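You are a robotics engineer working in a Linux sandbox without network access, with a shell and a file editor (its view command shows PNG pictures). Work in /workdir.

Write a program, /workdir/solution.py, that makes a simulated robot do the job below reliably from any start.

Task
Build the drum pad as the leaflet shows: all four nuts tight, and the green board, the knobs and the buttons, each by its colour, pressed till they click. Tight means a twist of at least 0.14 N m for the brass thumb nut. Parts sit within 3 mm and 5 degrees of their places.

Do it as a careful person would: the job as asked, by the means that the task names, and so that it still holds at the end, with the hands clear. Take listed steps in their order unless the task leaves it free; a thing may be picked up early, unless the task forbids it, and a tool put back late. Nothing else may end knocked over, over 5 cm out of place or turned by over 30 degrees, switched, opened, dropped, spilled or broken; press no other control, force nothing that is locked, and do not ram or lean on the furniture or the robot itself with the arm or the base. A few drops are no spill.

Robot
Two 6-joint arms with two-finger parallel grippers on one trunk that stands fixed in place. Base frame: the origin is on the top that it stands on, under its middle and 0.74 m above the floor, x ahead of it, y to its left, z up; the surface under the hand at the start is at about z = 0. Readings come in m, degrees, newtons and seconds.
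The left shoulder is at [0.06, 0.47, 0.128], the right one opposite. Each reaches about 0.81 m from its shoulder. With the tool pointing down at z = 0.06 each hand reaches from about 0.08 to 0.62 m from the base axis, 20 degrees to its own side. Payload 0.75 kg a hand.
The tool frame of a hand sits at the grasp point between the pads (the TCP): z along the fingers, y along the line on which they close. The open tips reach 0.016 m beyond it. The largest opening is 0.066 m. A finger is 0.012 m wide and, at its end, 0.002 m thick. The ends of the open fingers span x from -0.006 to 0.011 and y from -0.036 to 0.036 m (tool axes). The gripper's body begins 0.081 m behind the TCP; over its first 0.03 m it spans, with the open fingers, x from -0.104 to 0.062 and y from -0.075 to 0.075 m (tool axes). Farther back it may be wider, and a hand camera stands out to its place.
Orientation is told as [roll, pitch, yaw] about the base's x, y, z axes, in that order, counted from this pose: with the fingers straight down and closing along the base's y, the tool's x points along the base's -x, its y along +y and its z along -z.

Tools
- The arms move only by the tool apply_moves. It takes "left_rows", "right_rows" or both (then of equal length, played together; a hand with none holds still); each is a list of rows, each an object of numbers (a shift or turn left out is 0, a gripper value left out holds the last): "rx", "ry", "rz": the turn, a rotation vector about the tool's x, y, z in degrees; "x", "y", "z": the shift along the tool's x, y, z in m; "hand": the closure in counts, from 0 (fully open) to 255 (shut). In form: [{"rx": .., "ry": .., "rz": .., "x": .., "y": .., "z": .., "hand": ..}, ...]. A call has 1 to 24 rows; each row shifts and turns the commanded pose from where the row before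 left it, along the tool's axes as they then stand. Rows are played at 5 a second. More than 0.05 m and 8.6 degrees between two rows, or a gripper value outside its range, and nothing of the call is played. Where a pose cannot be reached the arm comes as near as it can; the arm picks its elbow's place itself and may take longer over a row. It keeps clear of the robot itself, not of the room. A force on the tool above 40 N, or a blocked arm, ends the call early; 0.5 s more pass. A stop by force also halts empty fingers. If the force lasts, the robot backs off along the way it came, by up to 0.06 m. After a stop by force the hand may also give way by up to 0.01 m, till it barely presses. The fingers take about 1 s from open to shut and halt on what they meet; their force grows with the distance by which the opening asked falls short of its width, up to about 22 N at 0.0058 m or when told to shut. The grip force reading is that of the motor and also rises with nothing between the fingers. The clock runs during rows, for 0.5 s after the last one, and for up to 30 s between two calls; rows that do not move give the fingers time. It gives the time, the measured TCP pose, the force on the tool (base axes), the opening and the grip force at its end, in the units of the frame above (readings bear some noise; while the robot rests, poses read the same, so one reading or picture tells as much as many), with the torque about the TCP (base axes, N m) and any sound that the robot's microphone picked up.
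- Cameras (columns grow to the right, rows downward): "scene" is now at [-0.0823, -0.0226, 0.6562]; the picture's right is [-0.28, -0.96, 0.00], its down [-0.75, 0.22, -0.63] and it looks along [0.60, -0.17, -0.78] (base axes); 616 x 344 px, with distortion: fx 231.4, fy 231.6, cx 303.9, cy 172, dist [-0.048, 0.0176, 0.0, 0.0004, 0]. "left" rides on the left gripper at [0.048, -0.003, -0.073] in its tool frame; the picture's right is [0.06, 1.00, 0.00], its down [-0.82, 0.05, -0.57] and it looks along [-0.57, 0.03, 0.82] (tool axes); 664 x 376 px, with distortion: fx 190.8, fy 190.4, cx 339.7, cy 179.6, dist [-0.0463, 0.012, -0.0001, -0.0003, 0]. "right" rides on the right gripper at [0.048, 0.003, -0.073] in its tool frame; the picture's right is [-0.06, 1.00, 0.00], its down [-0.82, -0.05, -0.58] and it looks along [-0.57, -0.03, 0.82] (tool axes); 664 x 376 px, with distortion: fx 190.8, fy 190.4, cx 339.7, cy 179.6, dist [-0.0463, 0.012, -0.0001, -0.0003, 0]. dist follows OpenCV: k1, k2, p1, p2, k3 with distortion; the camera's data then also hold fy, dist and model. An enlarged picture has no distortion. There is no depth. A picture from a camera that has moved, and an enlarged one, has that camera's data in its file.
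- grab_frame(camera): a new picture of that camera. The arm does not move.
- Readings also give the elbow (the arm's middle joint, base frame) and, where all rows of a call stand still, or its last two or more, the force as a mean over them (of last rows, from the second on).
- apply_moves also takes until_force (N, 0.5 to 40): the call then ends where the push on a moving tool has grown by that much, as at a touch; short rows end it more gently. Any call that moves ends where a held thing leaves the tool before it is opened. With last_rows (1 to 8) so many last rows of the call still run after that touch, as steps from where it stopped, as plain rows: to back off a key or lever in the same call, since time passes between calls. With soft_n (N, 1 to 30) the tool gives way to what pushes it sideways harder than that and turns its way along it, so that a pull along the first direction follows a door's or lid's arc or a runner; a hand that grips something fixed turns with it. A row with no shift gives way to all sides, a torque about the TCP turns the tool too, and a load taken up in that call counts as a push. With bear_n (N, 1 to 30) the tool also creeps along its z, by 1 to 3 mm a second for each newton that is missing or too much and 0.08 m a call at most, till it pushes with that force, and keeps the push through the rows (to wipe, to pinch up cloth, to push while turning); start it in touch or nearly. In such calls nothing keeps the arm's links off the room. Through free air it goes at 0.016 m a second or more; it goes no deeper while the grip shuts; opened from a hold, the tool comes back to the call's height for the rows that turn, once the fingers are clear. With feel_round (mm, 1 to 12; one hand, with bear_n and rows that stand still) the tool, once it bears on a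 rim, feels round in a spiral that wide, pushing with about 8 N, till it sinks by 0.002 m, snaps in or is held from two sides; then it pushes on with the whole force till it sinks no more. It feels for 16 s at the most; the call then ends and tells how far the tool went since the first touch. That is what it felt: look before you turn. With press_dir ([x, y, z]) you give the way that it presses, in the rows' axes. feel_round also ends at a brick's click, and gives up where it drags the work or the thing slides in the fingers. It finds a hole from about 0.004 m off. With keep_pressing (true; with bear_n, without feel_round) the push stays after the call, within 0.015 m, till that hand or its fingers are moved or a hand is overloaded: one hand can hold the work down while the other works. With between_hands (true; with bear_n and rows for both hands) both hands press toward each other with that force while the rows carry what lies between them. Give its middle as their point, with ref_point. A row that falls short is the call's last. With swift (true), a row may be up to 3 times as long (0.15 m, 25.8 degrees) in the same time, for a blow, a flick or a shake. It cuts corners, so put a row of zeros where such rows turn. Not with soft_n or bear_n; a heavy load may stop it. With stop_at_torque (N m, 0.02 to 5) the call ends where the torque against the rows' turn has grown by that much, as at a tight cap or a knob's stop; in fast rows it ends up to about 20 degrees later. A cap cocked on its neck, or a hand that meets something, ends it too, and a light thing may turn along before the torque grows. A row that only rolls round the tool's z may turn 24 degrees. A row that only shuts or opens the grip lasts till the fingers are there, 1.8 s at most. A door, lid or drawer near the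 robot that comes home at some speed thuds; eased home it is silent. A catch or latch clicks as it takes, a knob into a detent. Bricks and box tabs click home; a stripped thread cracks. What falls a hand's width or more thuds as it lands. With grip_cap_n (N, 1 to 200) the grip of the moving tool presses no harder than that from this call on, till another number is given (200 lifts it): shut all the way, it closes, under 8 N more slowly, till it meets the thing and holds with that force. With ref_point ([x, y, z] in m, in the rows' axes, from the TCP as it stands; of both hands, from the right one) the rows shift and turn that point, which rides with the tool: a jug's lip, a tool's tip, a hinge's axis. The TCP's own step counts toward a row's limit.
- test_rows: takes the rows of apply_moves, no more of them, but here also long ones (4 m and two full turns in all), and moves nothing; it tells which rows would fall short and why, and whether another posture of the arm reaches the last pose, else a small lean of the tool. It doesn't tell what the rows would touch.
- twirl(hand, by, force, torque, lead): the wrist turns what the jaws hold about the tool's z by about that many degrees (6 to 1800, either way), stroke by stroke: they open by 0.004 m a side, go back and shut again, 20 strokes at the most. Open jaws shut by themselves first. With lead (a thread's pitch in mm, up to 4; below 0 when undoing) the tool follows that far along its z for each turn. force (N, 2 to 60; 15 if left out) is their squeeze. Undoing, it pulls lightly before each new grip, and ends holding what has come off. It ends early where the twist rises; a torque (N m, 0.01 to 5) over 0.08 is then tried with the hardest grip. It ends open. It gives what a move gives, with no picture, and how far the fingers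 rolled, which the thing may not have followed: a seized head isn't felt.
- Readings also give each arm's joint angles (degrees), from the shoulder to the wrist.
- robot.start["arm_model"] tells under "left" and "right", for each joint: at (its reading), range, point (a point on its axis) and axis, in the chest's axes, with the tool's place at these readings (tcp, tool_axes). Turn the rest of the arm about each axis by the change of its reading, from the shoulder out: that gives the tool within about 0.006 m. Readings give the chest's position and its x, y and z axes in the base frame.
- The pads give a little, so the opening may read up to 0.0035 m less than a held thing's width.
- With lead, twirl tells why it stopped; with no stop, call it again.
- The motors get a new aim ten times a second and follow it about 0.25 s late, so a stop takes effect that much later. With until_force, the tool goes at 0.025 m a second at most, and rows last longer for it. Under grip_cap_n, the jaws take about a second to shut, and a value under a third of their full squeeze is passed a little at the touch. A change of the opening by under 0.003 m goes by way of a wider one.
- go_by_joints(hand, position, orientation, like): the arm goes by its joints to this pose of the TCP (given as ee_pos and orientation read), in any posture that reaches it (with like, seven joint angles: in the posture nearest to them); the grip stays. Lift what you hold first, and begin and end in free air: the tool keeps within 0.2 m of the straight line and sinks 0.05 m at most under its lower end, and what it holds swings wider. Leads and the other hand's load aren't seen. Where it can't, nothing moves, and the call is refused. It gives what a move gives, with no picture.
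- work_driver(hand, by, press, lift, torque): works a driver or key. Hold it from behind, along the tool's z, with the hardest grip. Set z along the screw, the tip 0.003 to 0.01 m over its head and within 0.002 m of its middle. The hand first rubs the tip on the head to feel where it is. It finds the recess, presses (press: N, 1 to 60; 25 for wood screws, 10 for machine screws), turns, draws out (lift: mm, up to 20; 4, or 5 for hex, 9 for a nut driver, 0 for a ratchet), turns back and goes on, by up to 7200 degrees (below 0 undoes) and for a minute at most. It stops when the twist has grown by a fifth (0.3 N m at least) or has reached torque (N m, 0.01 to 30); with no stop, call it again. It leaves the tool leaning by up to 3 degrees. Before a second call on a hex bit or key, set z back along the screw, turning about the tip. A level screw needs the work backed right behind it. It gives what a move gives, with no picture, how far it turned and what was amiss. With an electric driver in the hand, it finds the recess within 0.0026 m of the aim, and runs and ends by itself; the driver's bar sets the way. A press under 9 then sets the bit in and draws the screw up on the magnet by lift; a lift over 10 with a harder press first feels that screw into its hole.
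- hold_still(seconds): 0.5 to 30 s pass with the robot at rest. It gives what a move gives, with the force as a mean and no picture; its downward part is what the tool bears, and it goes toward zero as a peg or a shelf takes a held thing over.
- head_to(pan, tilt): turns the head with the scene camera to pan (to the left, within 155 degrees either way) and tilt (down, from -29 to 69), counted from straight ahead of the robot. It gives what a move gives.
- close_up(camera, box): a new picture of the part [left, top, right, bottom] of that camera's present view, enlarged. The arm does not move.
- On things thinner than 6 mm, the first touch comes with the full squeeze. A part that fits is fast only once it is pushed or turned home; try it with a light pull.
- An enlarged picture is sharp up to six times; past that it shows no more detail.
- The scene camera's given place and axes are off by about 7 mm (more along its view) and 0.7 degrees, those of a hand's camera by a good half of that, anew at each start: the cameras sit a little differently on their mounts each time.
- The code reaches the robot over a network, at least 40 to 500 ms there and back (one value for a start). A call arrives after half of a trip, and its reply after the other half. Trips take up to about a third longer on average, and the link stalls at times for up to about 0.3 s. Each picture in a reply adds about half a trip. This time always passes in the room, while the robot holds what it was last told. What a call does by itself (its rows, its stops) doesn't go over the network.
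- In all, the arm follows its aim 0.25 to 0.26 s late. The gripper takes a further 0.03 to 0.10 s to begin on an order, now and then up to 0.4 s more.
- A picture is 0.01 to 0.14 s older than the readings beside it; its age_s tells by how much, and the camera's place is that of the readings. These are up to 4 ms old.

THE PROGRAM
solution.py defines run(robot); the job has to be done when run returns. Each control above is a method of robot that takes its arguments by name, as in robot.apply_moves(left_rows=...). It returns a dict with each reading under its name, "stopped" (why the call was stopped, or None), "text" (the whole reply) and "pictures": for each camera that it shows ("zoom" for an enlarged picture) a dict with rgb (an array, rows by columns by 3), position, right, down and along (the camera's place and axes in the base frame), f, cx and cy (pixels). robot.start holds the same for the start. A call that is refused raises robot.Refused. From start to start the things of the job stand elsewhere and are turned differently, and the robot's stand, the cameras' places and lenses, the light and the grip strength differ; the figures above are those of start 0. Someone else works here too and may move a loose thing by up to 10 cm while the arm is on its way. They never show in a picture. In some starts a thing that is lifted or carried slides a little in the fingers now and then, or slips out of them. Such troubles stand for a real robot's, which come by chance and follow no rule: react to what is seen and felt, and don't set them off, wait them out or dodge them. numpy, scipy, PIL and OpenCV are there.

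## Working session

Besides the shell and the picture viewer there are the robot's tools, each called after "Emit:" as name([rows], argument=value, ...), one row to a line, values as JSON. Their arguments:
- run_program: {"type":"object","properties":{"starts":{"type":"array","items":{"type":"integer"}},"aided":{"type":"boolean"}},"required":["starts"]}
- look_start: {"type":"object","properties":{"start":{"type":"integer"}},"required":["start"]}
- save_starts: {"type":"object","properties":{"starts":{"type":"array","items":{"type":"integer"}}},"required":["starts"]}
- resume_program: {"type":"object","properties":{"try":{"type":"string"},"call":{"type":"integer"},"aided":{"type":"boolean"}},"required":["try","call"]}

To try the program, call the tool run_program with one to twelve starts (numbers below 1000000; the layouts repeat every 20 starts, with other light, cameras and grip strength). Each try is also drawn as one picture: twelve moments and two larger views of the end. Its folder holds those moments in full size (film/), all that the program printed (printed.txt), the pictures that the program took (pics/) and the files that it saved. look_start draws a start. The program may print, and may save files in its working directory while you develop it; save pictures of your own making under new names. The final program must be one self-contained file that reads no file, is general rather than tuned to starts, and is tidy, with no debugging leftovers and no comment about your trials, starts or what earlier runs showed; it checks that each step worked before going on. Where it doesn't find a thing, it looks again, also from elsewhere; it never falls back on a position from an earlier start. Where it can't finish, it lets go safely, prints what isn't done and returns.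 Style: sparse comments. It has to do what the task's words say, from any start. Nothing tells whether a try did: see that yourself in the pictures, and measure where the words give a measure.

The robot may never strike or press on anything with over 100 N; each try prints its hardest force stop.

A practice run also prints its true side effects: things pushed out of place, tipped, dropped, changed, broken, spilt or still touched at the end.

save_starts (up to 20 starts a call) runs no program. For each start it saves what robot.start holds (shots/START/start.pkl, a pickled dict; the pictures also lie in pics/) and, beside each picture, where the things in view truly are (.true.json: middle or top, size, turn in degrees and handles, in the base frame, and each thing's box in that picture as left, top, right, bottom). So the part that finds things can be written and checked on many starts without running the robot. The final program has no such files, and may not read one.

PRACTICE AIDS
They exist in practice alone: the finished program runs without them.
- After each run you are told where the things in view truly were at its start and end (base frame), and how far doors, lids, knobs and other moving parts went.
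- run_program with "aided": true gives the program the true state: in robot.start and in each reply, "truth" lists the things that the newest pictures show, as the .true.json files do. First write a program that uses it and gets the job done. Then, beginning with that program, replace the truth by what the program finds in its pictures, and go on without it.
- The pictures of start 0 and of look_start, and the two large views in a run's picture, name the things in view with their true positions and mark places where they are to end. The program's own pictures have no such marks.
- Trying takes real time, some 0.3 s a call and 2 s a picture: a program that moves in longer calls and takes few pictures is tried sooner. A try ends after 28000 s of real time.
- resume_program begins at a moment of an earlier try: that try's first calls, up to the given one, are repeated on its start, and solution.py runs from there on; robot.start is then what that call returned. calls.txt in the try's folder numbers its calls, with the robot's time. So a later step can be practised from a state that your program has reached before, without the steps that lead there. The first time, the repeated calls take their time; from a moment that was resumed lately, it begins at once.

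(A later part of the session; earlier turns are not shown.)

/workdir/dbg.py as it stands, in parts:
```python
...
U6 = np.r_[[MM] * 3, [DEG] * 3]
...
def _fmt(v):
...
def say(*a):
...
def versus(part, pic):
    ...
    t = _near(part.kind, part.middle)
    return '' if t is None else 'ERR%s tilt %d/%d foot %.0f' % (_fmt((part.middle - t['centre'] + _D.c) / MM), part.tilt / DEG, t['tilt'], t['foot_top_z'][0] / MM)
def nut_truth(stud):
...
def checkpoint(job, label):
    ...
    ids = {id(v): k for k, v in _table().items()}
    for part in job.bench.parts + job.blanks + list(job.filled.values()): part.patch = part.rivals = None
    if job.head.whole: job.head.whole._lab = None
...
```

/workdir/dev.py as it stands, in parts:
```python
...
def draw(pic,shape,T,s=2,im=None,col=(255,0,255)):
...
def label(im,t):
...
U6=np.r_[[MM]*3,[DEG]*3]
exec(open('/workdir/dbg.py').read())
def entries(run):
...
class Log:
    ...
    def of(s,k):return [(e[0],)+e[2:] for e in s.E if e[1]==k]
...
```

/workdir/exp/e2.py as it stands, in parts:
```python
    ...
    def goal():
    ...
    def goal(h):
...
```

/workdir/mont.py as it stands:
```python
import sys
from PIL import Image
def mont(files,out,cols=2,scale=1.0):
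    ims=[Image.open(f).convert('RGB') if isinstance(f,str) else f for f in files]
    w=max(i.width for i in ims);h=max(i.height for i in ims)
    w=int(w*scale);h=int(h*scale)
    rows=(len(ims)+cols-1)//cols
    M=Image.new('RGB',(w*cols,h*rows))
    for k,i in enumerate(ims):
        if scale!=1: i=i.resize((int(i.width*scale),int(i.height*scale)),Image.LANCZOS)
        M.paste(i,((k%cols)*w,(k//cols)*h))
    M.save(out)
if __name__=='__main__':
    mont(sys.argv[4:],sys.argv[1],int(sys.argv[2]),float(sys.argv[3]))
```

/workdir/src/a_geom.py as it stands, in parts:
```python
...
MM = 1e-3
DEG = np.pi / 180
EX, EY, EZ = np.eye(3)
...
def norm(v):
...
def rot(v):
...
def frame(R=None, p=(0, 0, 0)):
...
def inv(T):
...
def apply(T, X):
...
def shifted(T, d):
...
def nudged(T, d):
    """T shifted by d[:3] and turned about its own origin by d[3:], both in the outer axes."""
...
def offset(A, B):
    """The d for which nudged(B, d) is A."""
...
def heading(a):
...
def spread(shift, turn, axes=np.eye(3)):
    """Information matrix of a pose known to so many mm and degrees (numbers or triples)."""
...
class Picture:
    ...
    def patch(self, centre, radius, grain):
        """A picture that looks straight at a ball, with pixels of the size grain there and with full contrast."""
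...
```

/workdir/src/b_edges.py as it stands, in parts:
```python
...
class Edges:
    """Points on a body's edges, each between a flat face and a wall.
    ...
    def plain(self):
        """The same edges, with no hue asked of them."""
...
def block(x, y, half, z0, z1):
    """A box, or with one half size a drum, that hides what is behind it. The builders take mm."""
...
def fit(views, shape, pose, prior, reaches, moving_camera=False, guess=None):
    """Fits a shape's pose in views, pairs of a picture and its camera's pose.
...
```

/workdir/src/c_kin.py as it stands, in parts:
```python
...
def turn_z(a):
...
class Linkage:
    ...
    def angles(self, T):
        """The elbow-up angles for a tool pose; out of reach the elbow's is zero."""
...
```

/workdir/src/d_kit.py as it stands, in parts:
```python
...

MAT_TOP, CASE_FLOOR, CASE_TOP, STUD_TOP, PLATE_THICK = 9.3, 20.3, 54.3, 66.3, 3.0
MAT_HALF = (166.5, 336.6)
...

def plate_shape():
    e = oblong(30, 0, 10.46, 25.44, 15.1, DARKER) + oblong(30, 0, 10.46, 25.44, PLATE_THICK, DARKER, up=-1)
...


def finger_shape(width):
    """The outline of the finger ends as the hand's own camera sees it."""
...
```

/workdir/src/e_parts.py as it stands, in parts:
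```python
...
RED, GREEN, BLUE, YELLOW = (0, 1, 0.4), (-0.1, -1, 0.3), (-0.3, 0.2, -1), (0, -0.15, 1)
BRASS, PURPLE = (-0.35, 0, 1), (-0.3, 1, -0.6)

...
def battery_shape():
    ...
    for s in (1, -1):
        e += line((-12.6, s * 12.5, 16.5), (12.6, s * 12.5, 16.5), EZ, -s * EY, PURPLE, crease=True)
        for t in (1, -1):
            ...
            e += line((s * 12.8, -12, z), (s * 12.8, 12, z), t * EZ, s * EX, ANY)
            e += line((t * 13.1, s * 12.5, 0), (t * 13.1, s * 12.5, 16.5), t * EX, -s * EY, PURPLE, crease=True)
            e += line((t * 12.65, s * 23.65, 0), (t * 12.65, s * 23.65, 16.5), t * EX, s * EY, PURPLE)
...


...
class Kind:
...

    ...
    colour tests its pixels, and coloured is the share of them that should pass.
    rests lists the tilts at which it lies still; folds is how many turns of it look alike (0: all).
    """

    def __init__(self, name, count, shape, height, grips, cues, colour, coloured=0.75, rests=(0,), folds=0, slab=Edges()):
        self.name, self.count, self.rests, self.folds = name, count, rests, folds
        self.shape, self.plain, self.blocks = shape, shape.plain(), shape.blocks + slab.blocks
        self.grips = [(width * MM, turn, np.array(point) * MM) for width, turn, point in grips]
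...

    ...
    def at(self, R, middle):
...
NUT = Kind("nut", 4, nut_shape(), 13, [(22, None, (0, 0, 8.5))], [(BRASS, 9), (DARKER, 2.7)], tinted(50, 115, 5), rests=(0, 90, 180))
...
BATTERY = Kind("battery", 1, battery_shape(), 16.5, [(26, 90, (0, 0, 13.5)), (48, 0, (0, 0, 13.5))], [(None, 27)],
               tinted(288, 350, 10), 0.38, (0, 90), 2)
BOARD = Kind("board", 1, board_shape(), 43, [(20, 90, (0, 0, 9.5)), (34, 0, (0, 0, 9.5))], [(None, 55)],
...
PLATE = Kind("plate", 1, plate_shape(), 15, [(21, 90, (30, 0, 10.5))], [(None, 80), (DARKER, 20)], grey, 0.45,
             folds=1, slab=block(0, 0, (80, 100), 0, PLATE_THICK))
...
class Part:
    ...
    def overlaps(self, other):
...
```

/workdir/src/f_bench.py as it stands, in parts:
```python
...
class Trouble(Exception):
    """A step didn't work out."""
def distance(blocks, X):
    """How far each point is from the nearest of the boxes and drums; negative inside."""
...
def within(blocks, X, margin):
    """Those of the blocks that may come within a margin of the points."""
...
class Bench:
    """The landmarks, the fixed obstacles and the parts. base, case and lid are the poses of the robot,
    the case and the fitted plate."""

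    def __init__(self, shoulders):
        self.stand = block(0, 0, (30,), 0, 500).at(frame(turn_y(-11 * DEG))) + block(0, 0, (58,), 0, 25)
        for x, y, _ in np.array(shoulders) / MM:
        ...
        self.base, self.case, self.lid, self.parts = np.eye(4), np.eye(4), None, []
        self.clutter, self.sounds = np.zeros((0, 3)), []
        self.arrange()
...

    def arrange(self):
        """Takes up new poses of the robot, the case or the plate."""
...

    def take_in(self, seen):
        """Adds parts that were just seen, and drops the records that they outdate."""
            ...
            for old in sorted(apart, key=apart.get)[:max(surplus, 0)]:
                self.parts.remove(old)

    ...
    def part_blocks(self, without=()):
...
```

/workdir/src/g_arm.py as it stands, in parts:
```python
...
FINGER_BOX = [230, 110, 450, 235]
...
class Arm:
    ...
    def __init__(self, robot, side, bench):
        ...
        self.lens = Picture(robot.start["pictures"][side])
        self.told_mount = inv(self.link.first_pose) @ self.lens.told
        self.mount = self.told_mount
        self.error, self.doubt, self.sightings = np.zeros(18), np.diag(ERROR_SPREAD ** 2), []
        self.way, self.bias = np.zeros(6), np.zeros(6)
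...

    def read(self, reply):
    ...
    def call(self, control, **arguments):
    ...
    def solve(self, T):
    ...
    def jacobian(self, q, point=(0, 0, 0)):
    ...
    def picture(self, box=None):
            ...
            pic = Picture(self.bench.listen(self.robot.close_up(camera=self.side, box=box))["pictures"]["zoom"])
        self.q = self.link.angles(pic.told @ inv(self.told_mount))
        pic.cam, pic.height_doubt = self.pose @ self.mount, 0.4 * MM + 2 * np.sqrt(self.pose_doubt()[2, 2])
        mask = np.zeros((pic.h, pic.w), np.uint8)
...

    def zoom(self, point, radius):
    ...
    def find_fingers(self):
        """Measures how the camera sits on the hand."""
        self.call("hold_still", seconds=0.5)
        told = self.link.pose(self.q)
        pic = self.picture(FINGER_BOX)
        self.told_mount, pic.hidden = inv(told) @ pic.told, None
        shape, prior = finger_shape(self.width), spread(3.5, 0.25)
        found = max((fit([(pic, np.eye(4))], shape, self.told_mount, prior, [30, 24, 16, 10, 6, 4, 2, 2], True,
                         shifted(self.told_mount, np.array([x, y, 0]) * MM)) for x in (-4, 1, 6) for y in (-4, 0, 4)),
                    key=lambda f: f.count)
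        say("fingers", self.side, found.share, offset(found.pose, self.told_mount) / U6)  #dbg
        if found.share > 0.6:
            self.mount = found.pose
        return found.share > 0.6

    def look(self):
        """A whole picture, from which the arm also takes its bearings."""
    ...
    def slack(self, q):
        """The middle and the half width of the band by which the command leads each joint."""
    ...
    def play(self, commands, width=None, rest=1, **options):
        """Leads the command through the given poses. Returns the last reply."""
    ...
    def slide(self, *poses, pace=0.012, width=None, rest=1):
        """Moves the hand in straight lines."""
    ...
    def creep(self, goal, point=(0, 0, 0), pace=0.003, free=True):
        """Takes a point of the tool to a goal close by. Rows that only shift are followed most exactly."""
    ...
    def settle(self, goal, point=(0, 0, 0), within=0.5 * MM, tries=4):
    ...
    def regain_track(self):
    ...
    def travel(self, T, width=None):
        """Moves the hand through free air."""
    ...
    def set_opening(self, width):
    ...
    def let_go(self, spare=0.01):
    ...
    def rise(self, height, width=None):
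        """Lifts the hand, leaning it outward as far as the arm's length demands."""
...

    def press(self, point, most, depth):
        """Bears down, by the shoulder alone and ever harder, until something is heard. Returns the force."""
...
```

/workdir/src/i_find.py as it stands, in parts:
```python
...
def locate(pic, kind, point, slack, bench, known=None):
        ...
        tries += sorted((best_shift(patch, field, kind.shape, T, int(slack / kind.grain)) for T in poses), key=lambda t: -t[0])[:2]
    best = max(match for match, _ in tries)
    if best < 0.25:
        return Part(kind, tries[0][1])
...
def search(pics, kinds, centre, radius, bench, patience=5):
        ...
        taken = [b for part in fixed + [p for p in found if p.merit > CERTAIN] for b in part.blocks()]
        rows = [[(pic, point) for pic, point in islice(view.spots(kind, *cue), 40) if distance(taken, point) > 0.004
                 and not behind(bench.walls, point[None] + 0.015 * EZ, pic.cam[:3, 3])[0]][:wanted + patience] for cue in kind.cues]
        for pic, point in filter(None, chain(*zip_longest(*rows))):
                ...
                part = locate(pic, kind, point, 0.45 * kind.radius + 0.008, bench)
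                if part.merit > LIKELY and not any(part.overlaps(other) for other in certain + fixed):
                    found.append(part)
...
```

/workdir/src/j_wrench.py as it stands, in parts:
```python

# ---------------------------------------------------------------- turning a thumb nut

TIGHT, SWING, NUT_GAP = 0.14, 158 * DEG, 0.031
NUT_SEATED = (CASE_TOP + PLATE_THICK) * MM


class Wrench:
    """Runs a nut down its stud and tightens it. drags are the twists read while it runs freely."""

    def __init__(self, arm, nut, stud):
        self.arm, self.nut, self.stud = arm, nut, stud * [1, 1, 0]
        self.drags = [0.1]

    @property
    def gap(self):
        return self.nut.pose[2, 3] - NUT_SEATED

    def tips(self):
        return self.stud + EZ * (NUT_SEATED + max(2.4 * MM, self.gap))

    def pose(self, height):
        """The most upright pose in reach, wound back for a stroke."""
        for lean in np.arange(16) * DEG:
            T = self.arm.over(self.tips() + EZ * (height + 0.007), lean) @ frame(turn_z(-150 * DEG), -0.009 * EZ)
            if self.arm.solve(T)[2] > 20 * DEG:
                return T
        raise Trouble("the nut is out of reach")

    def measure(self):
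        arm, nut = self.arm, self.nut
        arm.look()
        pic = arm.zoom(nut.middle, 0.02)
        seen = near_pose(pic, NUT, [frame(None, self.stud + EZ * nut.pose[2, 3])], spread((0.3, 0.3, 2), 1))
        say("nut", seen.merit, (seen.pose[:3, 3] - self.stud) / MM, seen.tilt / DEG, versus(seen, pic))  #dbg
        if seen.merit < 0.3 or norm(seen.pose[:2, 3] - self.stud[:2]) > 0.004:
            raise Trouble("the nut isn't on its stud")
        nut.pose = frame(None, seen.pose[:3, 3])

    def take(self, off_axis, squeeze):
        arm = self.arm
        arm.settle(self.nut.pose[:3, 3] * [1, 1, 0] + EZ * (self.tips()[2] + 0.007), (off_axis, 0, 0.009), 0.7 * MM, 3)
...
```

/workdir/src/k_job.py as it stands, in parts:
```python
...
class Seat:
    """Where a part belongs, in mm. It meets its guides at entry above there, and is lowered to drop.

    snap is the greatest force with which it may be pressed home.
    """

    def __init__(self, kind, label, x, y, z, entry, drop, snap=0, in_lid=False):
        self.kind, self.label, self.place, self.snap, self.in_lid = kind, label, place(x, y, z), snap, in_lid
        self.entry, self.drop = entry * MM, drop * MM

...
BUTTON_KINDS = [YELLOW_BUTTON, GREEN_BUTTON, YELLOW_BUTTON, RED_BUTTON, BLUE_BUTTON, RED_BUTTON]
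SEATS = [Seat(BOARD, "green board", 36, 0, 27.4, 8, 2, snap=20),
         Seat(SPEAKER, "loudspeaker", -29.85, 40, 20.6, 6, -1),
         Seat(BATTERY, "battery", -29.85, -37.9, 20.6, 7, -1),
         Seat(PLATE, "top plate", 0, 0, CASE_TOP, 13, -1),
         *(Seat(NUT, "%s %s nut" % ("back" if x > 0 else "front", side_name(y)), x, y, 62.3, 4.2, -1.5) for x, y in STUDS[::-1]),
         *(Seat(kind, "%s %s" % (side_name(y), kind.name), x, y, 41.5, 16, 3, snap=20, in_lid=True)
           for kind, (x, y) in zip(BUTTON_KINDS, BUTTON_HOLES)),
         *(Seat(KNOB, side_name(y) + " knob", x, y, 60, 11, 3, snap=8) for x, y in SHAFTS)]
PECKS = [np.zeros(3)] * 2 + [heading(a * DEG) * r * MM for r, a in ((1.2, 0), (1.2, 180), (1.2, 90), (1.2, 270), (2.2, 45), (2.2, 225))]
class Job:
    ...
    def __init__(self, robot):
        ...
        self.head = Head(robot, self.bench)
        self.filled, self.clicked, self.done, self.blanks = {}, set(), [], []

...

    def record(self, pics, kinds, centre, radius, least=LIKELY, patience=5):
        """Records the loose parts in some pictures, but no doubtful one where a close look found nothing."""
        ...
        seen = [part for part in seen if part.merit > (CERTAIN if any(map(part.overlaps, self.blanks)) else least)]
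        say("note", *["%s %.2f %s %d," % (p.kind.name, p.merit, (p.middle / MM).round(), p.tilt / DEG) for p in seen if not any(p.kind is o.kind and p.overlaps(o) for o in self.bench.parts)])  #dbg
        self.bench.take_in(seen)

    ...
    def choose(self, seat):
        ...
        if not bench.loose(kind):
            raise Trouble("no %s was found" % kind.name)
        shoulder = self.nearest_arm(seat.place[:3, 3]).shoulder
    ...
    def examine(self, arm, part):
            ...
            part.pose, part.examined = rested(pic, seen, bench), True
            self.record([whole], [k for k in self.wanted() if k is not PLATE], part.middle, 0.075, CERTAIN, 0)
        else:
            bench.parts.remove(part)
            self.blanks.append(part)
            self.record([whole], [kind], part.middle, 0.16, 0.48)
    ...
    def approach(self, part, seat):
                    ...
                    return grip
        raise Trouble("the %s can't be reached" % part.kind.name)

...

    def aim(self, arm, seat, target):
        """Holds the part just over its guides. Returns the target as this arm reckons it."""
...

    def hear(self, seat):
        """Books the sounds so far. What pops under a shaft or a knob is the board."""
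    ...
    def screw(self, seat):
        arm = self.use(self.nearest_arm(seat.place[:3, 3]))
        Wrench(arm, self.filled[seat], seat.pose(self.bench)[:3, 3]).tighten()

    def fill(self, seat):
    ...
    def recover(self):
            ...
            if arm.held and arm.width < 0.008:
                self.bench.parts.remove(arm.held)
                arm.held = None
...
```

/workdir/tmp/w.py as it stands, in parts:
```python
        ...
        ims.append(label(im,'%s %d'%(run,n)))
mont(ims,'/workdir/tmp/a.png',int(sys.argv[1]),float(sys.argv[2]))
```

```bash
cd /workdir/tmp && cat > c1.py <<'E'
import sys;sys.path.insert(0,'/workdir')
from dev import *
def moves(run):
    L=Log(run)
    class R:start=L.start;Refused=KeyError
    J=Job(R);A={a.side:a for a in J.arms};last={}
    for n,m in L.of('move'):
        a=A[m['side']];q=m['q'];qc=a.link.angles(m['command']);mid,half=a.slack(q)
        p=last.get(m['side']);last[m['side']]=(q,qc)
        if p is not None:yield n,m['side'],q,(q-p[0])/DEG,(qc-p[1])/DEG,(qc-q-mid)/DEG,half/DEG,len(L.calls[n][1].get(m['side']+'_rows',[]))
if __name__=='__main__':
  for n,s,q,dq,dc,lead,half,k in moves(sys.argv[1]):
    if int(sys.argv[2])<=n<=int(sys.argv[3]):print(n,s[0],'%2d'%k,' | '.join('%6.2f %6.2f %5.2f'%(dc[j],dq[j],lead[j]) for j in (0,1,2,4)),'half %.2f'%half[1],(q[1:3]/DEG).round())
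E
python3 c1.py 020_start61 175 208;python3 c1.py 020_start63 199 216
```

```text
175 l 22   0.58   0.52  0.27 |  10.84   9.59  0.57 | -14.56 -14.56 -0.36 |  18.65  18.44  0.07 half 0.68 [38. 64.]
178 l  7   0.17   0.18  0.26 |   1.16   1.14  0.59 |   4.32   3.35  0.60 |  -4.94  -4.58 -0.28 half 0.68 [39. 67.]
179 l  3   0.19   0.19  0.26 |   0.11   0.14  0.57 |   0.24   0.22  0.62 |  -0.33  -0.39 -0.22 half 0.68 [39. 67.]
180 l  1   0.00   0.23  0.03 |   0.00  -0.00  0.57 |   0.00   0.12  0.50 |   0.00  -0.25  0.03 half 0.68 [39. 67.]
181 l 13   0.00  -0.10  0.13 |   0.00   0.15  0.42 |   0.00  -0.04  0.53 |   0.00  -0.08  0.11 half 0.68 [39. 67.]
182 l  1   0.00   0.07  0.07 |   0.00  -0.06  0.48 |   0.00   0.30  0.23 |   0.00  -0.09  0.20 half 0.68 [39. 68.]
183 l 14   0.00  -0.00  0.07 |   0.00   0.11  0.37 |   0.00   0.05  0.18 |  -0.00  -0.05  0.24 half 0.68 [39. 68.]
186 l  4  -0.40  -0.22 -0.11 |   0.38   0.29  0.47 |  -1.52  -1.24 -0.10 |   1.09   1.44 -0.11 half 0.68 [40. 66.]
187 l  1   0.00   0.26 -0.37 |   0.00   0.01  0.46 |   0.00   0.06 -0.15 |   0.00  -0.16  0.04 half 0.68 [40. 66.]
188 l 14   0.00  -0.17 -0.20 |   0.00   0.26  0.20 |   0.00  -0.31  0.16 |   0.00   0.34 -0.30 half 0.69 [40. 66.]
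189 l  1   0.00  -0.03 -0.17 |   0.00   0.04  0.17 |   0.00  -0.06  0.23 |   0.00   0.06 -0.36 half 0.69 [40. 66.]
190 l 14   0.00  -0.05 -0.11 |   0.00  -0.03  0.20 |   0.00   0.03  0.19 |   0.00  -0.29 -0.07 half 0.69 [40. 66.]
193 l  3   0.38  -0.02  0.28 |   0.05   0.06  0.19 |  -0.05  -0.08  0.23 |   0.03   0.08 -0.12 half 0.69 [40. 66.]
194 l  3  -0.04   0.02  0.22 |  -0.44  -0.01 -0.24 |  -0.16  -0.01  0.08 |   0.59   0.56 -0.09 half 0.69 [40. 66.]
195 l  1   0.00   0.20  0.02 |   0.00  -0.03 -0.21 |   0.00   0.00  0.07 |   0.00  -0.04 -0.05 half 0.69 [40. 66.]
196 l 14   0.00  -0.16  0.19 |   0.00  -0.02 -0.19 |   0.00   0.11 -0.04 |   0.00   0.26 -0.31 half 0.68 [40. 66.]
197 l  1   0.00  -0.00  0.19 |   0.00   0.08 -0.28 |   0.00  -0.21  0.18 |   0.00   0.11 -0.42 half 0.69 [40. 66.]
198 l 14   0.00  -0.03  0.22 |   0.00  -0.09 -0.18 |   0.00   0.11  0.06 |   0.00  -0.30 -0.12 half 0.69 [40. 66.]
201 l  3   0.00   0.06  0.16 |   0.10   0.04 -0.11 |   0.53   0.00  0.59 |  -0.63  -0.48 -0.27 half 0.69 [40. 66.]
202 l  3  -0.56  -0.23 -0.16 |  -0.97  -0.40 -0.69 |  -0.05   0.25  0.29 |   0.96   0.50  0.18 half 0.68 [40. 66.]
203 l  3   0.55   0.03  0.36 |  -0.35  -0.22 -0.82 |   1.24   0.89  0.63 |  -0.83  -0.44 -0.21 half 0.68 [39. 67.]
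204 l  1   0.00   0.46 -0.11 |   0.00  -0.14 -0.68 |   0.00   0.28  0.35 |   0.00  -0.48  0.27 half 0.68 [39. 67.]
205 l 14   0.00  -0.44  0.33 |  -0.00  -0.22 -0.46 |   0.00   0.48 -0.13 |  -0.00   1.61 -1.35 half 0.68 [39. 68.]
206 l  1   0.00   0.01  0.32 |   0.00  -0.00 -0.46 |   0.00  -0.02 -0.12 |   0.00  -1.23 -0.11 half 0.68 [39. 68.]
207 l 14  -0.00   0.09  0.23 |   0.00  -0.09 -0.37 |  -0.00  -0.03 -0.09 |   0.00  -0.25  0.14 half 0.68 [39. 68.]
199 l  5   0.20   0.03  0.20 |  -1.13  -0.23 -0.77 |  -3.50  -2.52 -0.22 |   3.36   2.91 -0.32 half 0.80 [56. 34.]
202 l  5  -0.67  -0.26 -0.22 |  -0.72  -0.47 -1.03 |   3.27   2.72  0.33 |  -2.38  -2.54 -0.16 half 0.80 [56. 37.]
204 l  3  -0.03  -0.02 -0.22 |  -0.05  -0.00 -1.08 |   0.09  -0.05  0.47 |  -0.09   0.06 -0.32 half 0.80 [56. 37.]
205 l  3  -0.02  -0.00 -0.25 |  -0.05  -0.01 -1.12 |   0.08  -0.03  0.58 |  -0.08   0.05 -0.45 half 0.80 [56. 37.]
206 l  3  -0.03  -0.02 -0.26 |  -0.06  -0.19 -0.98 |   0.11   0.42  0.28 |  -0.12  -0.30 -0.27 half 0.80 [56. 37.]
207 l  3   0.03  -0.02 -0.21 |   0.06  -0.04 -0.88 |  -0.11   0.04  0.13 |   0.11  -0.00 -0.16 half 0.80 [56. 37.]
208 l  3  -0.00  -0.06 -0.16 |   0.18   0.04 -0.74 |   0.25   0.12  0.26 |  -0.42  -0.08 -0.50 half 0.80 [56. 37.]
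209 l  3   0.54   0.13  0.26 |   1.45   0.00  0.72 |  -1.33  -0.65 -0.43 |  -0.03  -0.67  0.16 half 0.80 [56. 37.]
210 l  4  -0.23   0.01  0.02 |  -1.79  -0.14 -0.95 |   1.78   1.33  0.02 |  -0.02  -0.02  0.15 half 0.80 [56. 38.]
211 l  4   0.27   0.01  0.27 |   1.05  -0.09  0.20 |  -1.38  -0.99 -0.37 |   0.37   0.60 -0.08 half 0.80 [56. 37.]
213 l  5  -0.13  -0.00  0.14 |  -0.51   0.01 -0.33 |   2.38   1.76  0.25 |  -1.86  -1.78 -0.16 half 0.80 [56. 39.]
214 l  4  -0.27   0.01 -0.14 |   0.05   0.01 -0.29 |   1.12   1.19  0.17 |  -1.20  -1.36  0.01 half 0.80 [56. 40.]
215 l  4   0.43   0.02  0.27 |   0.27  -0.30  0.28 |   0.97   0.65  0.49 |  -1.14  -0.79 -0.34 half 0.80 [55. 41.]
216 l  1   0.00   0.01  0.26 |   0.00  -0.08  0.36 |   0.00   0.17  0.32 |   0.00  -0.08 -0.26 half 0.80 [55. 41.]
```

```bash
cd /workdir/tmp && cat > s4.py <<'E'
from cases import *
import dev
for run in ('020_start69','020_start67','020_start65'):
  Ps=list(cases(run,NUT,('nut','hold','seated')))
  for P in Ps[:12]:
    T=frame(None,P.centre-NUT.middle) if P.word!='hold' else P.pose
    g=near_pose(P,NUT,[T],spread(3,1));h=near_pose(P,NUT,[shifted(T,[.002,.001,-.002])],spread(3,3))
    print(P.tag,P.word,P.t['foot_top_z'][0],P.t['centre'][2],'%.2f'%g.merit,dev._fmt(g.pose[:3,3]/MM),'%.1f |'%(g.tilt/DEG),dev._fmt(h.pose[:3,3]/MM),'%.1f'%(h.tilt/DEG),dev._fmt(apply(inv(P.tool),g.middle)/MM))
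ims=[]
for P in Ps[3:9]:
    g=near_pose(P,NUT,[frame(None,P.centre-NUT.middle)],spread(3,1));Q=P.patch(g.middle,.016,.00007);ims.append(label(draw(Q,NUT.shape,inv(Q.cam)@g.pose,1),P.tag))
mont(ims[::2],'/workdir/tmp/a.png',3,1)
E
python3 s4.py
```

```text
020_69:163 hold 0.039 0.046 0.75 [-185.2 117.6 38.1] 0.6 | [-184.4 117.5 37.4] 1.8 [2.8 0.2 14.1]
020_69:167 hold 0.079 0.086 0.64 [64.9 85.3 78.8] 0.7 | [65.9 84.6 77.6] 2.4 [2.9 0.2 14.1]
020_69:178 hold 0.079 0.085 0.66 [64.2 82.2 77.7] 0.3 | [64.9 81.6 76.9] 1.5 [2.8 0.3 14.3]
020_69:186 seated 0.063 0.069 0.54 [65.9 85.2 62.2] 0.3 | [66.1 85.1 62.0] 0.9 [3.8 0.0 48.6]
020_69:189 nut 0.063 0.069 0.49 [65.5 85.2 61.5] 0.2 | [65.5 85.3 61.5] 0.5 [-0.2 4.1 40.2]
020_69:198 nut 0.062 0.069 0.58 [65.4 85.3 61.0] 0.1 | [65.4 85.4 60.9] 0.4 [2.5 0.9 7.6]
020_69:205 nut 0.061 0.068 0.58 [65.7 85.2 60.4] 0.2 | [65.7 85.3 60.3] 0.5 [-1.3 1.4 10.9]
020_69:214 nut 0.061 0.067 0.57 [65.6 85.3 59.5] 0.3 | [65.5 85.6 59.2] 0.9 [0.7 -0.2 10.1]
020_69:223 nut 0.06 0.067 0.58 [65.7 85.1 58.9] 0.3 | [65.7 85.3 58.8] 0.8 [0.4 0.0 8.0]
020_69:238 nut 0.059 0.066 0.54 [65.7 85.1 58.0] 0.2 | [65.6 85.3 57.8] 0.6 [-1.7 1.1 12.5]
020_69:253 nut 0.059 0.065 0.57 [65.7 85.1 57.7] 0.3 | [65.6 85.3 57.4] 0.9 [-0.5 0.6 13.0]
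020_69:268 nut 0.058 0.064 0.53 [65.7 85.2 56.8] 0.4 | [65.3 86.1 55.9] 2.5 [-2.4 1.1 15.9]
020_67:165 hold 0.047 0.053 0.68 [-126.4 106.6 45.1] 0.8 | [-125.9 105.9 44.4] 1.9 [2.3 0.0 14.7]
020_67:169 hold 0.079 0.085 0.74 [64.4 85.7 77.5] 0.5 | [64.5 85.5 77.4] 0.8 [2.1 0.0 15.2]
020_67:180 seated 0.063 0.069 0.65 [65.9 85.1 62.1] 0.2 | [65.9 85.2 62.2] 0.4 [6.2 -0.7 49.5]
020_67:183 nut 0.063 0.069 0.59 [65.6 84.8 61.9] 0.1 | [65.6 85.0 61.8] 0.4 [3.5 5.7 38.6]
020_67:193 nut 0.062 0.069 0.61 [65.7 84.9 61.1] 0.4 | [65.7 85.2 60.9] 1.0 [-0.3 -0.7 6.2]
020_67:201 nut 0.061 0.068 0.58 [65.6 85.0 59.9] 0.5 | [65.4 85.2 59.7] 1.0 [-0.4 3.2 11.9]
020_67:210 nut 0.061 0.067 0.61 [62.9 87.0 59.2] 0.3 | [62.8 87.1 59.0] 0.6 [-3.0 -0.1 11.6]
020_67:218 nut 0.06 0.067 0.58 [63.9 86.7 58.7] 0.3 | [63.7 86.9 58.4] 0.9 [1.3 2.9 11.0]
020_67:227 nut 0.059 0.066 0.58 [64.2 86.6 57.6] 0.4 | [64.0 86.9 57.3] 1.3 [-1.7 3.3 13.3]
020_67:236 nut 0.059 0.065 0.56 [64.5 86.4 56.9] 0.4 | [64.3 86.7 56.5] 1.6 [0.5 -0.5 12.9]
020_67:245 nut 0.058 0.064 0.59 [64.7 86.2 56.2] 0.5 | [64.6 86.6 55.9] 1.4 [-1.4 3.9 12.8]
020_67:254 nut 0.058 0.064 0.56 [64.7 86.0 56.0] 0.6 | [64.3 86.6 55.4] 2.3 [4.4 3.3 13.9]
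020_65:179 hold 0.047 0.054 0.65 [-160.0 89.2 45.2] 1.0 | [-159.3 88.7 44.3] 2.4 [3.9 0.1 14.8]
020_65:183 hold 0.081 0.087 0.62 [64.7 82.6 79.4] 0.5 | [64.9 82.4 79.1] 1.0 [3.7 0.1 15.1]
020_65:194 hold 0.078 0.085 0.63 [66.9 82.6 76.3] 0.8 | [66.9 82.6 76.3] 0.8 [3.4 0.1 15.6]
020_65:205 seated 0.063 0.069 0.56 [66.4 85.1 61.2] 0.2 | [66.4 85.0 61.0] 0.5 [9.7 1.2 50.5]
020_65:208 nut 0.063 0.069 0.51 [65.5 85.5 60.8] 0.2 | [65.2 85.9 60.1] 0.9 [-0.9 1.7 40.4]
020_65:218 nut 0.062 0.069 0.54 [65.7 85.1 60.7] 0.2 | [65.7 85.2 60.6] 0.2 [-0.2 0.2 8.5]
020_65:224 nut 0.061 0.068 0.53 [65.8 85.2 59.9] 0.1 | [65.8 85.0 60.1] 0.2 [-0.3 0.2 8.9]
020_65:230 nut 0.061 0.067 0.53 [65.7 85.1 59.0] 0.1 | [65.7 85.1 59.1] 0.3 [-0.1 0.9 8.2]
020_65:240 nut 0.061 0.067 0.53 [65.8 84.9 58.8] 0.3 | [65.8 85.1 58.6] 0.6 [0.3 -1.7 9.5]
020_65:250 nut 0.06 0.067 0.53 [64.6 86.0 58.5] 0.4 | [64.4 86.1 58.4] 0.9 [3.5 1.8 12.0]
020_65:261 nut 0.06 0.066 0.51 [64.8 85.5 58.5] 0.2 | [64.8 85.5 58.5] 0.3 [1.2 -1.9 11.2]
020_65:271 nut 0.06 0.066 0.52 [64.7 85.9 58.0] 0.1 | [64.5 86.3 57.6] 1.0 [4.6 0.9 11.5]
```

View /workdir/tmp/a.png

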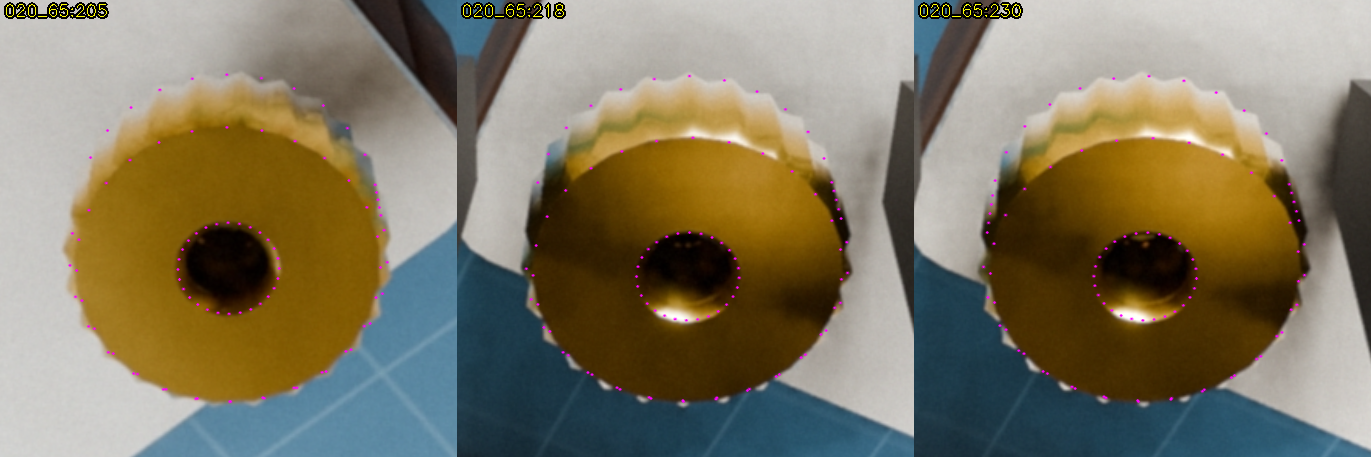

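```bash
cd /workdir && cat > tmp/ed.py <<'E'
import glob
def ed(f,*pairs):
    p=glob.glob('/workdir/src/%s*.py'%f);assert len(p)==1,p;s=open(p[0]).read()
    for a,b in zip(pairs[::2],pairs[1::2]):
        if isinstance(a,tuple):
            assert s.count(a[0])==1,(f,a[0],s.count(a[0]));i=s.index(a[0]);j=s.index(a[1],i) if a[1] else len(s);s=s[:i]+b+s[j:]
        else:
            assert s.count(a)==1,(f,a,s.count(a));s=s.replace(a,b)
    open(p[0],'w').write(s)
E
cd tmp && python3 - <<'E'
from ed import ed
ed('d_kit',"MAT_TOP, CASE_FLOOR, CASE_TOP, STUD_TOP, PLATE_THICK = 9.3, 20.3, 54.3, 66.3, 3.0","MAT_TOP, CASE_FLOOR, CASE_TOP, LID_LEVEL, STUD_TOP, PLATE_THICK = 9.3, 20.3, 54.3, 54.9, 66.3, 3.0")
ed('e_parts',"BRASS, PURPLE = (-0.35, 0, 1), (-0.3, 1, -0.6)","BRASS, PURPLE, DARK_PURPLE = (-0.35, 0, 1), (0, 1, -0.6), (-0.3, 1, -0.6)",
"EZ, -s * EY, PURPLE, crease","EZ, -s * EY, DARK_PURPLE, crease","t * EX, -s * EY, PURPLE, crease","t * EX, -s * EY, DARK_PURPLE, crease",
"folds is how many turns of it look alike (0: all).\n","folds is how many turns of it look alike (0: all).\n    A part that is hued is fitted to the edges of its own colour alone.\n",
"folds=0, slab=Edges()):","folds=0, hued=False, slab=Edges()):","shape, shape.plain(), shape","shape, shape if hued else shape.plain(), shape","0.38, (0, 90), 2)","0.38, (0, 90), 2, hued=True)")
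ed('g_arm',"""        self.told_mount = inv(self.link.first_pose) @ self.lens.told
        self.mount = self.told_mount
""","""        self.mount = inv(self.link.first_pose) @ self.lens.told
""","        self.q = self.link.angles(pic.told @ inv(self.told_mount))\n","",
('        self.call("hold_still", seconds=0.5)\n','        if found.share > 0.6:\n'),'''        pic = self.picture(FINGER_BOX)
        pic.hidden = None
        shape, prior = finger_shape(self.width), spread(3.5, 0.25)
        found = max((fit([(pic, np.eye(4))], shape, self.mount, prior, [30, 24, 16, 10, 6, 4, 2, 2], True,
                         shifted(self.mount, np.array([x, y, 0]) * MM)) for x in (-4, 1, 6) for y in (-4, 0, 4)),
                    key=lambda f: f.count)
        say("fingers", self.side, found.share, offset(found.pose, self.mount) / U6, offset(inv(self.link.pose(self.q)) @ pic.told, self.mount) / U6)  #dbg
''',
"    def press(self, point, most, depth):",'''    def bear(self, depth):
        """Eases all joints but the shoulder, which is ready to sink by depth."""
        middle, half = self.slack(self.q)
        lead = (half[1] - depth / self.jacobian(self.q)[2, 1]) * np.eye(6)[1]
        self.play([self.link.pose(self.q + middle + self.bias + lead)], rest=0)

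    def press(self, point, most, depth):''')
ed('f_bench',"        self.clutter, self.sounds = np.zeros((0, 3)), []","        self.clutter, self.sounds, self.blanks = np.zeros((0, 3)), [], []",
'''the case and the fitted plate."""''','''the case and the fitted plate. blanks are parts that weren't there at a close look."""''',
"    def take_in(self, seen):",'''    def forget(self, part):
        self.parts = [other for other in self.parts if other is not part]

    def in_reach(self, point):
        return min(norm((apply(self.base, shoulder) - point)[:2]) for shoulder in self.shoulders) < 0.72 and point[0] < 0.33

    def take_in(self, seen):''',"        self.stand = block(0, 0, (30,)","        self.shoulders = shoulders\n        self.stand = block(0, 0, (30,)",
"                self.parts.remove(old)","                self.forget(old)")
ed('i_find',"""    best = max(match for match, _ in tries)
""","""    if known:
        tries.append(best_shift(patch, field, kind.shape, known.pose, int(slack / kind.grain)))
    best = max(match for match, _ in tries)
""",
"if distance(taken, point) > 0.004\n","if distance(taken, point) > 0.004 and bench.in_reach(point)\n",
"                if part.merit > LIKELY and not any(","""                misses = sum(blank.kind is kind and blank.overlaps(part) for blank in bench.blanks)
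                if part.merit > LIKELY + 0.15 * misses and not any(""")
ed('k_job','0, 0, CASE_TOP, 13, -1)','0, 0, LID_LEVEL, 16, -2)',"x, y, 62.3, 4.2, -1.5)","x, y, 62.5, 3.8, -2.5)","40, 20.6, 6, -1)","40, 20.6, 6, -1.5)","20.6, 7, -1)","20.6, 7, -1.5)",
"27.4, 8, 2, snap","27.4, 9, 3, snap",
"self.filled, self.clicked, self.done, self.blanks = {}, set(), [], []","self.filled, self.clicked, self.done = {}, set(), []",
("    def record(self","        say(\"note\""),'''    def record(self, pics, kinds, centre, radius, least=LIKELY, patience=5, but=()):
        """Records the loose parts in some pictures."""
        seen = search(pics, kinds, centre * [1, 1, 0] + 0.02 * EZ, radius, self.bench, patience)
        seen = [part for part in seen if part.merit > least and not any(map(part.overlaps, but))]
''',"self.bench.take_in(seen)","self.bench.take_in(seen + list(but))",
"0.075, CERTAIN, 0)","0.075, CERTAIN, 0, [part])","""            bench.parts.remove(part)
            self.blanks.append(part)""","""            bench.forget(part)
            bench.blanks.append(part)""",
'''            raise Trouble("no %s was found"''','''            bench.blanks.clear()
            raise Trouble("no %s was found"''',
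'''        raise Trouble("the %s can't be reached" % part.kind.name)''','''        if not part.examined:
            self.bench.forget(part)
            self.bench.blanks.append(part)
        raise Trouble("the %s can't be reached" % part.kind.name)''',
("    def aim(self, arm","    def hear("),'''    def aim(self, arm, seat, target, peck):
        """Holds the part just over its guides. Returns the goal for its foot as this arm reckons it."""
        part, over = arm.held, EZ * (seat.entry + 1.5 * MM)
        arm.look()
        self.check_hold(arm)
        arm.slide(shifted(target, over + peck + 0.003 * EZ) @ inv(part.in_hand), pace=0.006, rest=2)
        if seat.kind is PLATE:
            target = part.pose @ inv(self.head.find_plate(part.pose, arm.pose)) @ target
            arm.settle(target[:3, 3] + over + peck + 0.002 * EZ, part.in_hand[:3, 3], 0.6 * MM, 2)
            for _ in range(4):
                yaw = offset(target, part.pose)[5]
                if abs(yaw) > 0.12 * DEG:
                    arm.play([nudged(arm.command, np.r_[0, 0, 0, EZ * (yaw + np.sign(yaw) * 0.08 * DEG)])], rest=2)
        if part.tilt > 5 * DEG:
            raise Trouble("the %s can't be held level" % seat.kind.name)
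        arm.settle(target[:3, 3] + over + peck, part.in_hand[:3, 3], 0.4 * MM)
        say("aimed", offset(part.pose, target) / U6, versus(part, arm.zoom(part.middle, part.kind.radius + 0.01)))  #dbg
        return target[:3, 3] + peck

    def lower(self, arm, seat, goal):
        """Tells whether the held part has gone down into its guides."""
        part = arm.held
        for height in [*np.linspace(seat.entry + MM, seat.drop, 2 + int((seat.entry - seat.drop) / 0.0055))[1:], seat.drop - MM]:
            arm.creep(goal + EZ * height, part.in_hand[:3, 3], free=False)
            say("  at", (part.pose[:3, 3] - goal) / MM, height / MM, arm.force)  #dbg
            above = part.pose[2, 3] - goal[2]
            if height <= seat.drop and above < seat.within:
                return True
            if above > height + 0.0045:
                break
        return False

    def insert(self, arm, T, seat):
        """Lowers the held part into its seat. Where it meets a rim, it is lifted and aimed anew."""
        part = arm.held
        target, hover = shifted(T @ part.in_hand, -EZ * seat.drop), EZ * (seat.entry - seat.drop + 0.015)
        if seat.kind is NUT and part.middle[0] < -0.08 and target[0, 3] > 0:
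            arm.travel(shifted(T, hover + [-0.15, 0.02 * np.sign(target[1, 3]), 0]))  # round the open holes
        arm.travel(shifted(T, hover))
        for peck in PECKS:
            if self.lower(arm, seat, self.aim(arm, seat, target, peck)):
                break
            arm.slide(shifted(arm.pose, EZ * (target[2, 3] + seat.entry + 0.013 - part.pose[2, 3])), pace=0.006)
        else:
            raise Trouble("the %s doesn't go in" % seat.label)
        arm.let_go()
        arm.rise(0.035)
        self.check_seat(arm, part, seat, target)

    def check_seat(self, arm, part, seat, target):
        bench, kind = self.bench, seat.kind
        pic = arm.zoom(part.middle, kind.radius + 0.012)
        tipped = [kind.at(rot(heading(a * DEG) * 0.004 / kind.radius) @ target[:3, :3], apply(target, kind.middle + 0.003 * EZ))
                  for a in (0, 90, 180, 270)]
        cover = [] if kind is PLATE else bench.walls + bench.part_blocks([part]) + battery_bay().at(bench.case).blocks
        level, askew = (near_pose(pic, kind, poses, spread(3, 4), cover) for poses in ([target], tipped))
        seen = askew if askew.merit > level.merit + 0.04 else level
        d = offset(seen.pose, target)
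        say("seated", level.merit, askew.merit, d / U6, versus(seen, pic))  #dbg
        self.hear(seat)
        most_tilt = 10 if seat.snap or kind is NUT else 1.5 if kind is PLATE else 6
        if seat not in self.clicked and (seen.merit < 0.3 or norm(d[:2]) > 0.0035 or d[2] > seat.within + MM or seen.tilt > most_tilt * DEG):
            part.pose, part.examined = seen.pose if seen.merit > 0.5 else part.pose, False
            raise Trouble("the %s isn't in its place" % seat.label)
        self.filled[seat], part.placed, part.pose = part, True, target
        if kind is PLATE:
            bench.forget(part)
            bench.lid = target
            bench.arrange()
            self.use(None)
            bench.lid = self.head.find_plate(target)
            bench.arrange()

''',
'''It meets its guides at entry above there, and is lowered to drop.

    snap is''','''It meets its guides at entry above there, is lowered to drop, and counts
    as in them when it is lower than within. snap is''',"entry, drop, snap=0","entry, drop, within, snap=0","self.entry, self.drop = entry * MM, drop * MM","self.entry, self.drop, self.within = entry * MM, drop * MM, within * MM",
"27.4, 9, 3, snap","27.4, 9, 3, 6.5, snap","6, -1.5)","6, -1.5, 3)","7, -1.5)","7, -1.5, 3.5)","16, -2)","16, -2, 2)","3.8, -2.5)","3.8, -2.5, 2)","41.5, 16, 3,","41.5, 16, 4, 10,","60, 11, 3,","60, 11, 3, 7.5,",
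'''        Wrench(arm, self.filled[seat], seat.pose(self.bench)[:3, 3]).tighten()
''','''        Wrench(arm, self.filled[seat]).tighten()
        self.use(None)
        self.head.find_case()
''',"                self.bench.parts.remove(arm.held)","                self.bench.forget(arm.held)")
ed('d_kit',"def plate_shape():",'''def battery_bay():
    return sum((block(-29.85 + s * 15.25, -37.9, (1.2, 27.2), 20, 27.3) + block(-29.85, -37.9 + s * 26.15, (16.3, 1.2), 20, 27.3)
                for s in (1, -1)), Edges())


def plate_shape():''')
s=open('/workdir/dbg.py').read().replace("job.blanks","job.bench.blanks");open('/workdir/dbg.py','w').write(s)
E
cd .. && for r in runs/020_*; do awk '/===== green board 0/,/===== loudspeaker 0/' $r/say.txt | grep -E "  at | seated |heard" | cut -c1-120 | tail -5; done
```

```text
56 80   at [0.4 0.7 6.5] 5.50 [-5.2 -7.3 -1.4]
57 82   at [-0.1 0.6 5.1] 2.00 [5.2 6.5 4.5]
60 84 seated 0.80 [-0.3 0.6 -0.8 0.3 -0.1 0.0] ERR[-0.8 0.2 0.1] tilt 0/0 foot 28
69 96    > apply_moves heard: snap
57 98   at [0.8 1.5 6.4] 2.00 [3.8 3.9 5.9]
67 112   at [0.5 0.4 7.2] 5.50 [-6.2 -6.7 -0.2]
68 114   at [-0.5 0.4 1.7] 2.00 [4.8 5.8 0.9]
71 117 seated 0.82 [-0.1 -0.1 -0.2 0.0 -0.3 0.1] ERR[-0.7 -0.2 0.7] tilt 0/0 foot 28
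78 129    > apply_moves heard: snap
56 73   at [-0.1 -0.5 6.8] 5.50 [1.7 4.5 -1.3]
57 75   at [-0.8 0.2 2.5] 2.00 [2.3 7.8 0.5]
60 77 seated 0.73 [-1.7 0.5 -1.0 0.1 -0.5 0.3] ERR[-2.4 0.2 -0.1] tilt 0/0 foot 28
69 88    > apply_moves heard: snap
56 86   at [-0.1 0.4 6.4] 5.50 [2.5 5.2 0.9]
57 87   at [-0.0 1.1 5.1] 2.00 [-5.1 -6.0 0.7]
60 90 seated 0.83 [0.1 0.4 -0.5 0.1 -0.1 -0.1] ERR[-0.4 0.2 0.4] tilt 0/0 foot 28
68 107    > apply_moves heard: snap
56 72   at [1.0 1.1 9.6] 5.50 [5.4 6.9 0.0]
66 82   at [-0.2 -0.3 5.1] 5.50 [5.1 5.7 0.4]
67 84   at [-0.5 -0.0 1.4] 2.00 [-8.4 -8.1 -0.3]
70 86 seated 0.83 [0.1 0.7 -0.0 0.2 -0.3 -0.2] ERR[-0.6 0.4 0.9] tilt 0/0 foot 28
77 96    > apply_moves heard: snap
57 101   at [-0.7 0.9 7.0] 5.50 [4.8 5.4 0.3]
58 102   at [-0.5 0.2 2.3] 2.00 [3.3 6.2 1.6]
61 106 seated 0.84 [-0.4 0.3 -0.1 0.1 -0.0 0.3] ERR[-0.8 0.1 0.8] tilt 0/0 foot 28
69 120    > apply_moves heard: snap
53 71   at [-0.3 -0.2 6.2] 5.50 [1.6 3.5 1.0]
54 73   at [-0.1 0.2 3.4] 2.00 [2.6 3.5 2.7]
57 75 seated 0.77 [-0.4 0.4 -0.5 0.1 -0.3 0.4] ERR[-1.0 0.0 0.4] tilt 0/0 foot 28
65 90    > apply_moves heard: snap
55 72   at [-0.0 0.4 1.9] 5.50 [4.6 5.4 1.6]
56 73   at [-0.0 0.4 1.0] 2.00 [5.4 7.6 0.8]
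59 75 seated 0.78 [-0.2 -0.1 -0.1 0.1 -0.1 0.1] ERR[-0.8 -0.3 0.8] tilt 0/0 foot 28
69 88    > apply_moves heard: snap
```

```bash
cd /workdir/tmp && python3 - <<'E'
from ed import ed
ed('k_job',"27.4, 9, 3, 6.5, snap","27.4, 10, 3, 7.5, snap","d[2] > seat.within + MM","d[2] > 0.8 * seat.within + MM")
open('/workdir/src/j_wrench.py','w').write('''

# ---------------------------------------------------------------- turning a thumb nut

TIGHT, WRIST_DRAG, SWING, NUT_GAP = 0.14, 0.07, 158 * DEG, 0.031
NUT_SEATED = (LID_LEVEL + PLATE_THICK) * MM


class Wrench:
    """Runs a nut down its stud and tightens it. twists are those read in tugs, less the wrist's own drag."""

    def __init__(self, arm, nut):
        self.arm, self.nut = arm, nut
        self.twists, self.limit = [], 0.06

    @property
    def gap(self):
        return self.nut.pose[2, 3] - NUT_SEATED

    def hold_point(self):
        return self.nut.pose[:3, 3] * [1, 1, 0] + EZ * (NUT_SEATED + max(2.2 * MM, self.gap) + 0.007)

    def pose(self, height):
        """The most upright pose in reach, wound back for a stroke."""
        for lean in np.arange(16) * DEG:
            T = self.arm.over(self.hold_point() + EZ * height, lean) @ frame(turn_z(-150 * DEG), -0.009 * EZ)
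            if self.arm.solve(T)[2] > 20 * DEG:
                return T
        raise Trouble("the nut is out of reach")

    def measure(self):
        nut = self.nut
        pic = self.arm.zoom(nut.middle, 0.028)
        seen = near_pose(pic, NUT, [nut.pose], spread(3, 0.5), slack=0.014)
        say("nut", seen.merit, seen.pose[:3, 3] / MM, seen.tilt / DEG, versus(seen, pic))  #dbg
        if seen.merit < 0.3:
            raise Trouble("the nut isn't on its stud")
        nut.pose = frame(None, seen.pose[:3, 3])

    def take(self, off_axis):
        arm = self.arm
        arm.settle(self.hold_point(), (off_axis, 0, 0.009), 0.7 * MM, 3)
        arm.set_opening(0)
        if abs(arm.width - 0.021) > 0.002:
            raise Trouble("the fingers missed the nut")
        arm.bear(MM)

    def turn(self, angle, **options):
        arm = self.arm
        stopped = arm.roll(angle, **options)["stopped"]
        say("  turn", angle / DEG, "twist %.3f" % arm.twist, arm.width / MM, apply(inv(arm.pose), self.nut.middle) / MM, arm.q[5] / DEG, nut_truth(self.nut.middle * [1, 1, 0]))  #dbg
        return bool(stopped)

    def wind_back(self, to):
        arm = self.arm
        arm.set_opening(NUT_GAP)
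        if not arm.tracked:
            arm.regain_track()
        arm.roll(to - arm.q[5])
        self.measure()

    def stroke(self):
        """One swing of the wrist. Tells whether the twist has risen."""
        self.take(0.5 * MM)
        return self.turn(SWING - self.arm.q[5], stop_at_torque=self.limit + 0.06 * (self.gap > 2 * MM)) or self.arm.twist > 0.15

    def tug(self):
        """Turns till the fingers slip, and tells whether the nut resists. It is taken off-centre, as it walks across them."""
        self.take(3.5 * MM)
        for _ in range(4):
            self.turn(9 * DEG)
            self.twists.append(self.arm.twist - WRIST_DRAG)
        return max(self.twists[-4:]) > 0.07

    def tight(self, margin):
        return self.gap < 2 * MM and sum(twist > TIGHT + margin for twist in self.twists) >= 3

    def tighten(self):
        arm = self.arm
        arm.travel(self.pose(0.03), NUT_GAP + 0.004)
        arm.look()
        self.measure()
        arm.slide(self.pose(0.014), self.pose(0.002), pace=0.008, rest=2)
        resists, tugs = False, 0
        for _ in range(24):
            if resists:
                resists = self.tug()
                tugs, self.limit = tugs + resists, self.limit + 0.02
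            else:
                resists = self.stroke()
            self.wind_back(-60 * DEG if resists else -SWING)
            if tugs >= 2 and self.tight(0.04) or tugs >= 6:
                break
        arm.rise(0.03)
        say("twists", np.array(self.twists) * 100, self.gap / MM)  #dbg
        if not self.tight(0):
            raise Trouble("the nut isn't tight")
''')
E
cd .. && rm tmp/until && python3 build.py && timeout 550 python3 tmp/mock.py 009_start18 > tmp/mock.txt 2>&1; grep -E "TROUBLE|CRASH|Error|built|Not done" tmp/mock.txt | head; tail -3 tmp/mock.txt; cat tmp/d3.py
```

```text
2174 lines
523 1018   creep [-0.0 -0.0 -3.0] miss [-0.0 -0.0 -0.0]
524 1019   press 1.16 [35.9 -52.1 79.8] [0.0 0.0 0.0]
[] 1025.0000000000646 21.206960744
from data import *
import time,itertools
from multiprocessing import Pool
def one(i):
    L,pics,T,b=list(itertools.islice(headsets(),i,i+1))[0];t0=time.time()
    F=search(pics,KINDS,np.array([-.03,-.03,.02]),.5,b);s='%s %.1fs min %.2f'%(L.run[4:],time.time()-t0,min(P.merit for P in F));E=[]
    for k,p,t in T:
        P=min(F,key=lambda P:norm(P.middle-p))
        if P.kind is not k or norm(P.middle-p)>.016:s+=' | MISS %s %s'%(k.name,(p/MM).round())
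        else:
            F.remove(P) if len(F)>1 else F.clear();E.append(norm(P.middle-p)/MM)
            if abs(P.tilt/DEG-t['tilt'])>20:s+=' | %s tilt %d/%d'%(k.name,P.tilt/DEG,t['tilt'])
            if not F:F=[Part(PLATE,place(999,0,0))]
    return s+''.join(' | FALSE %s %.2f %s'%(P.kind.name,P.merit,(P.middle/MM).round()) for P in F if P.merit)+' err %.0f %.0f'%(np.median(E),max(E))
if __name__=='__main__':print('\n'.join(Pool(2).map(one,range(18))))
```

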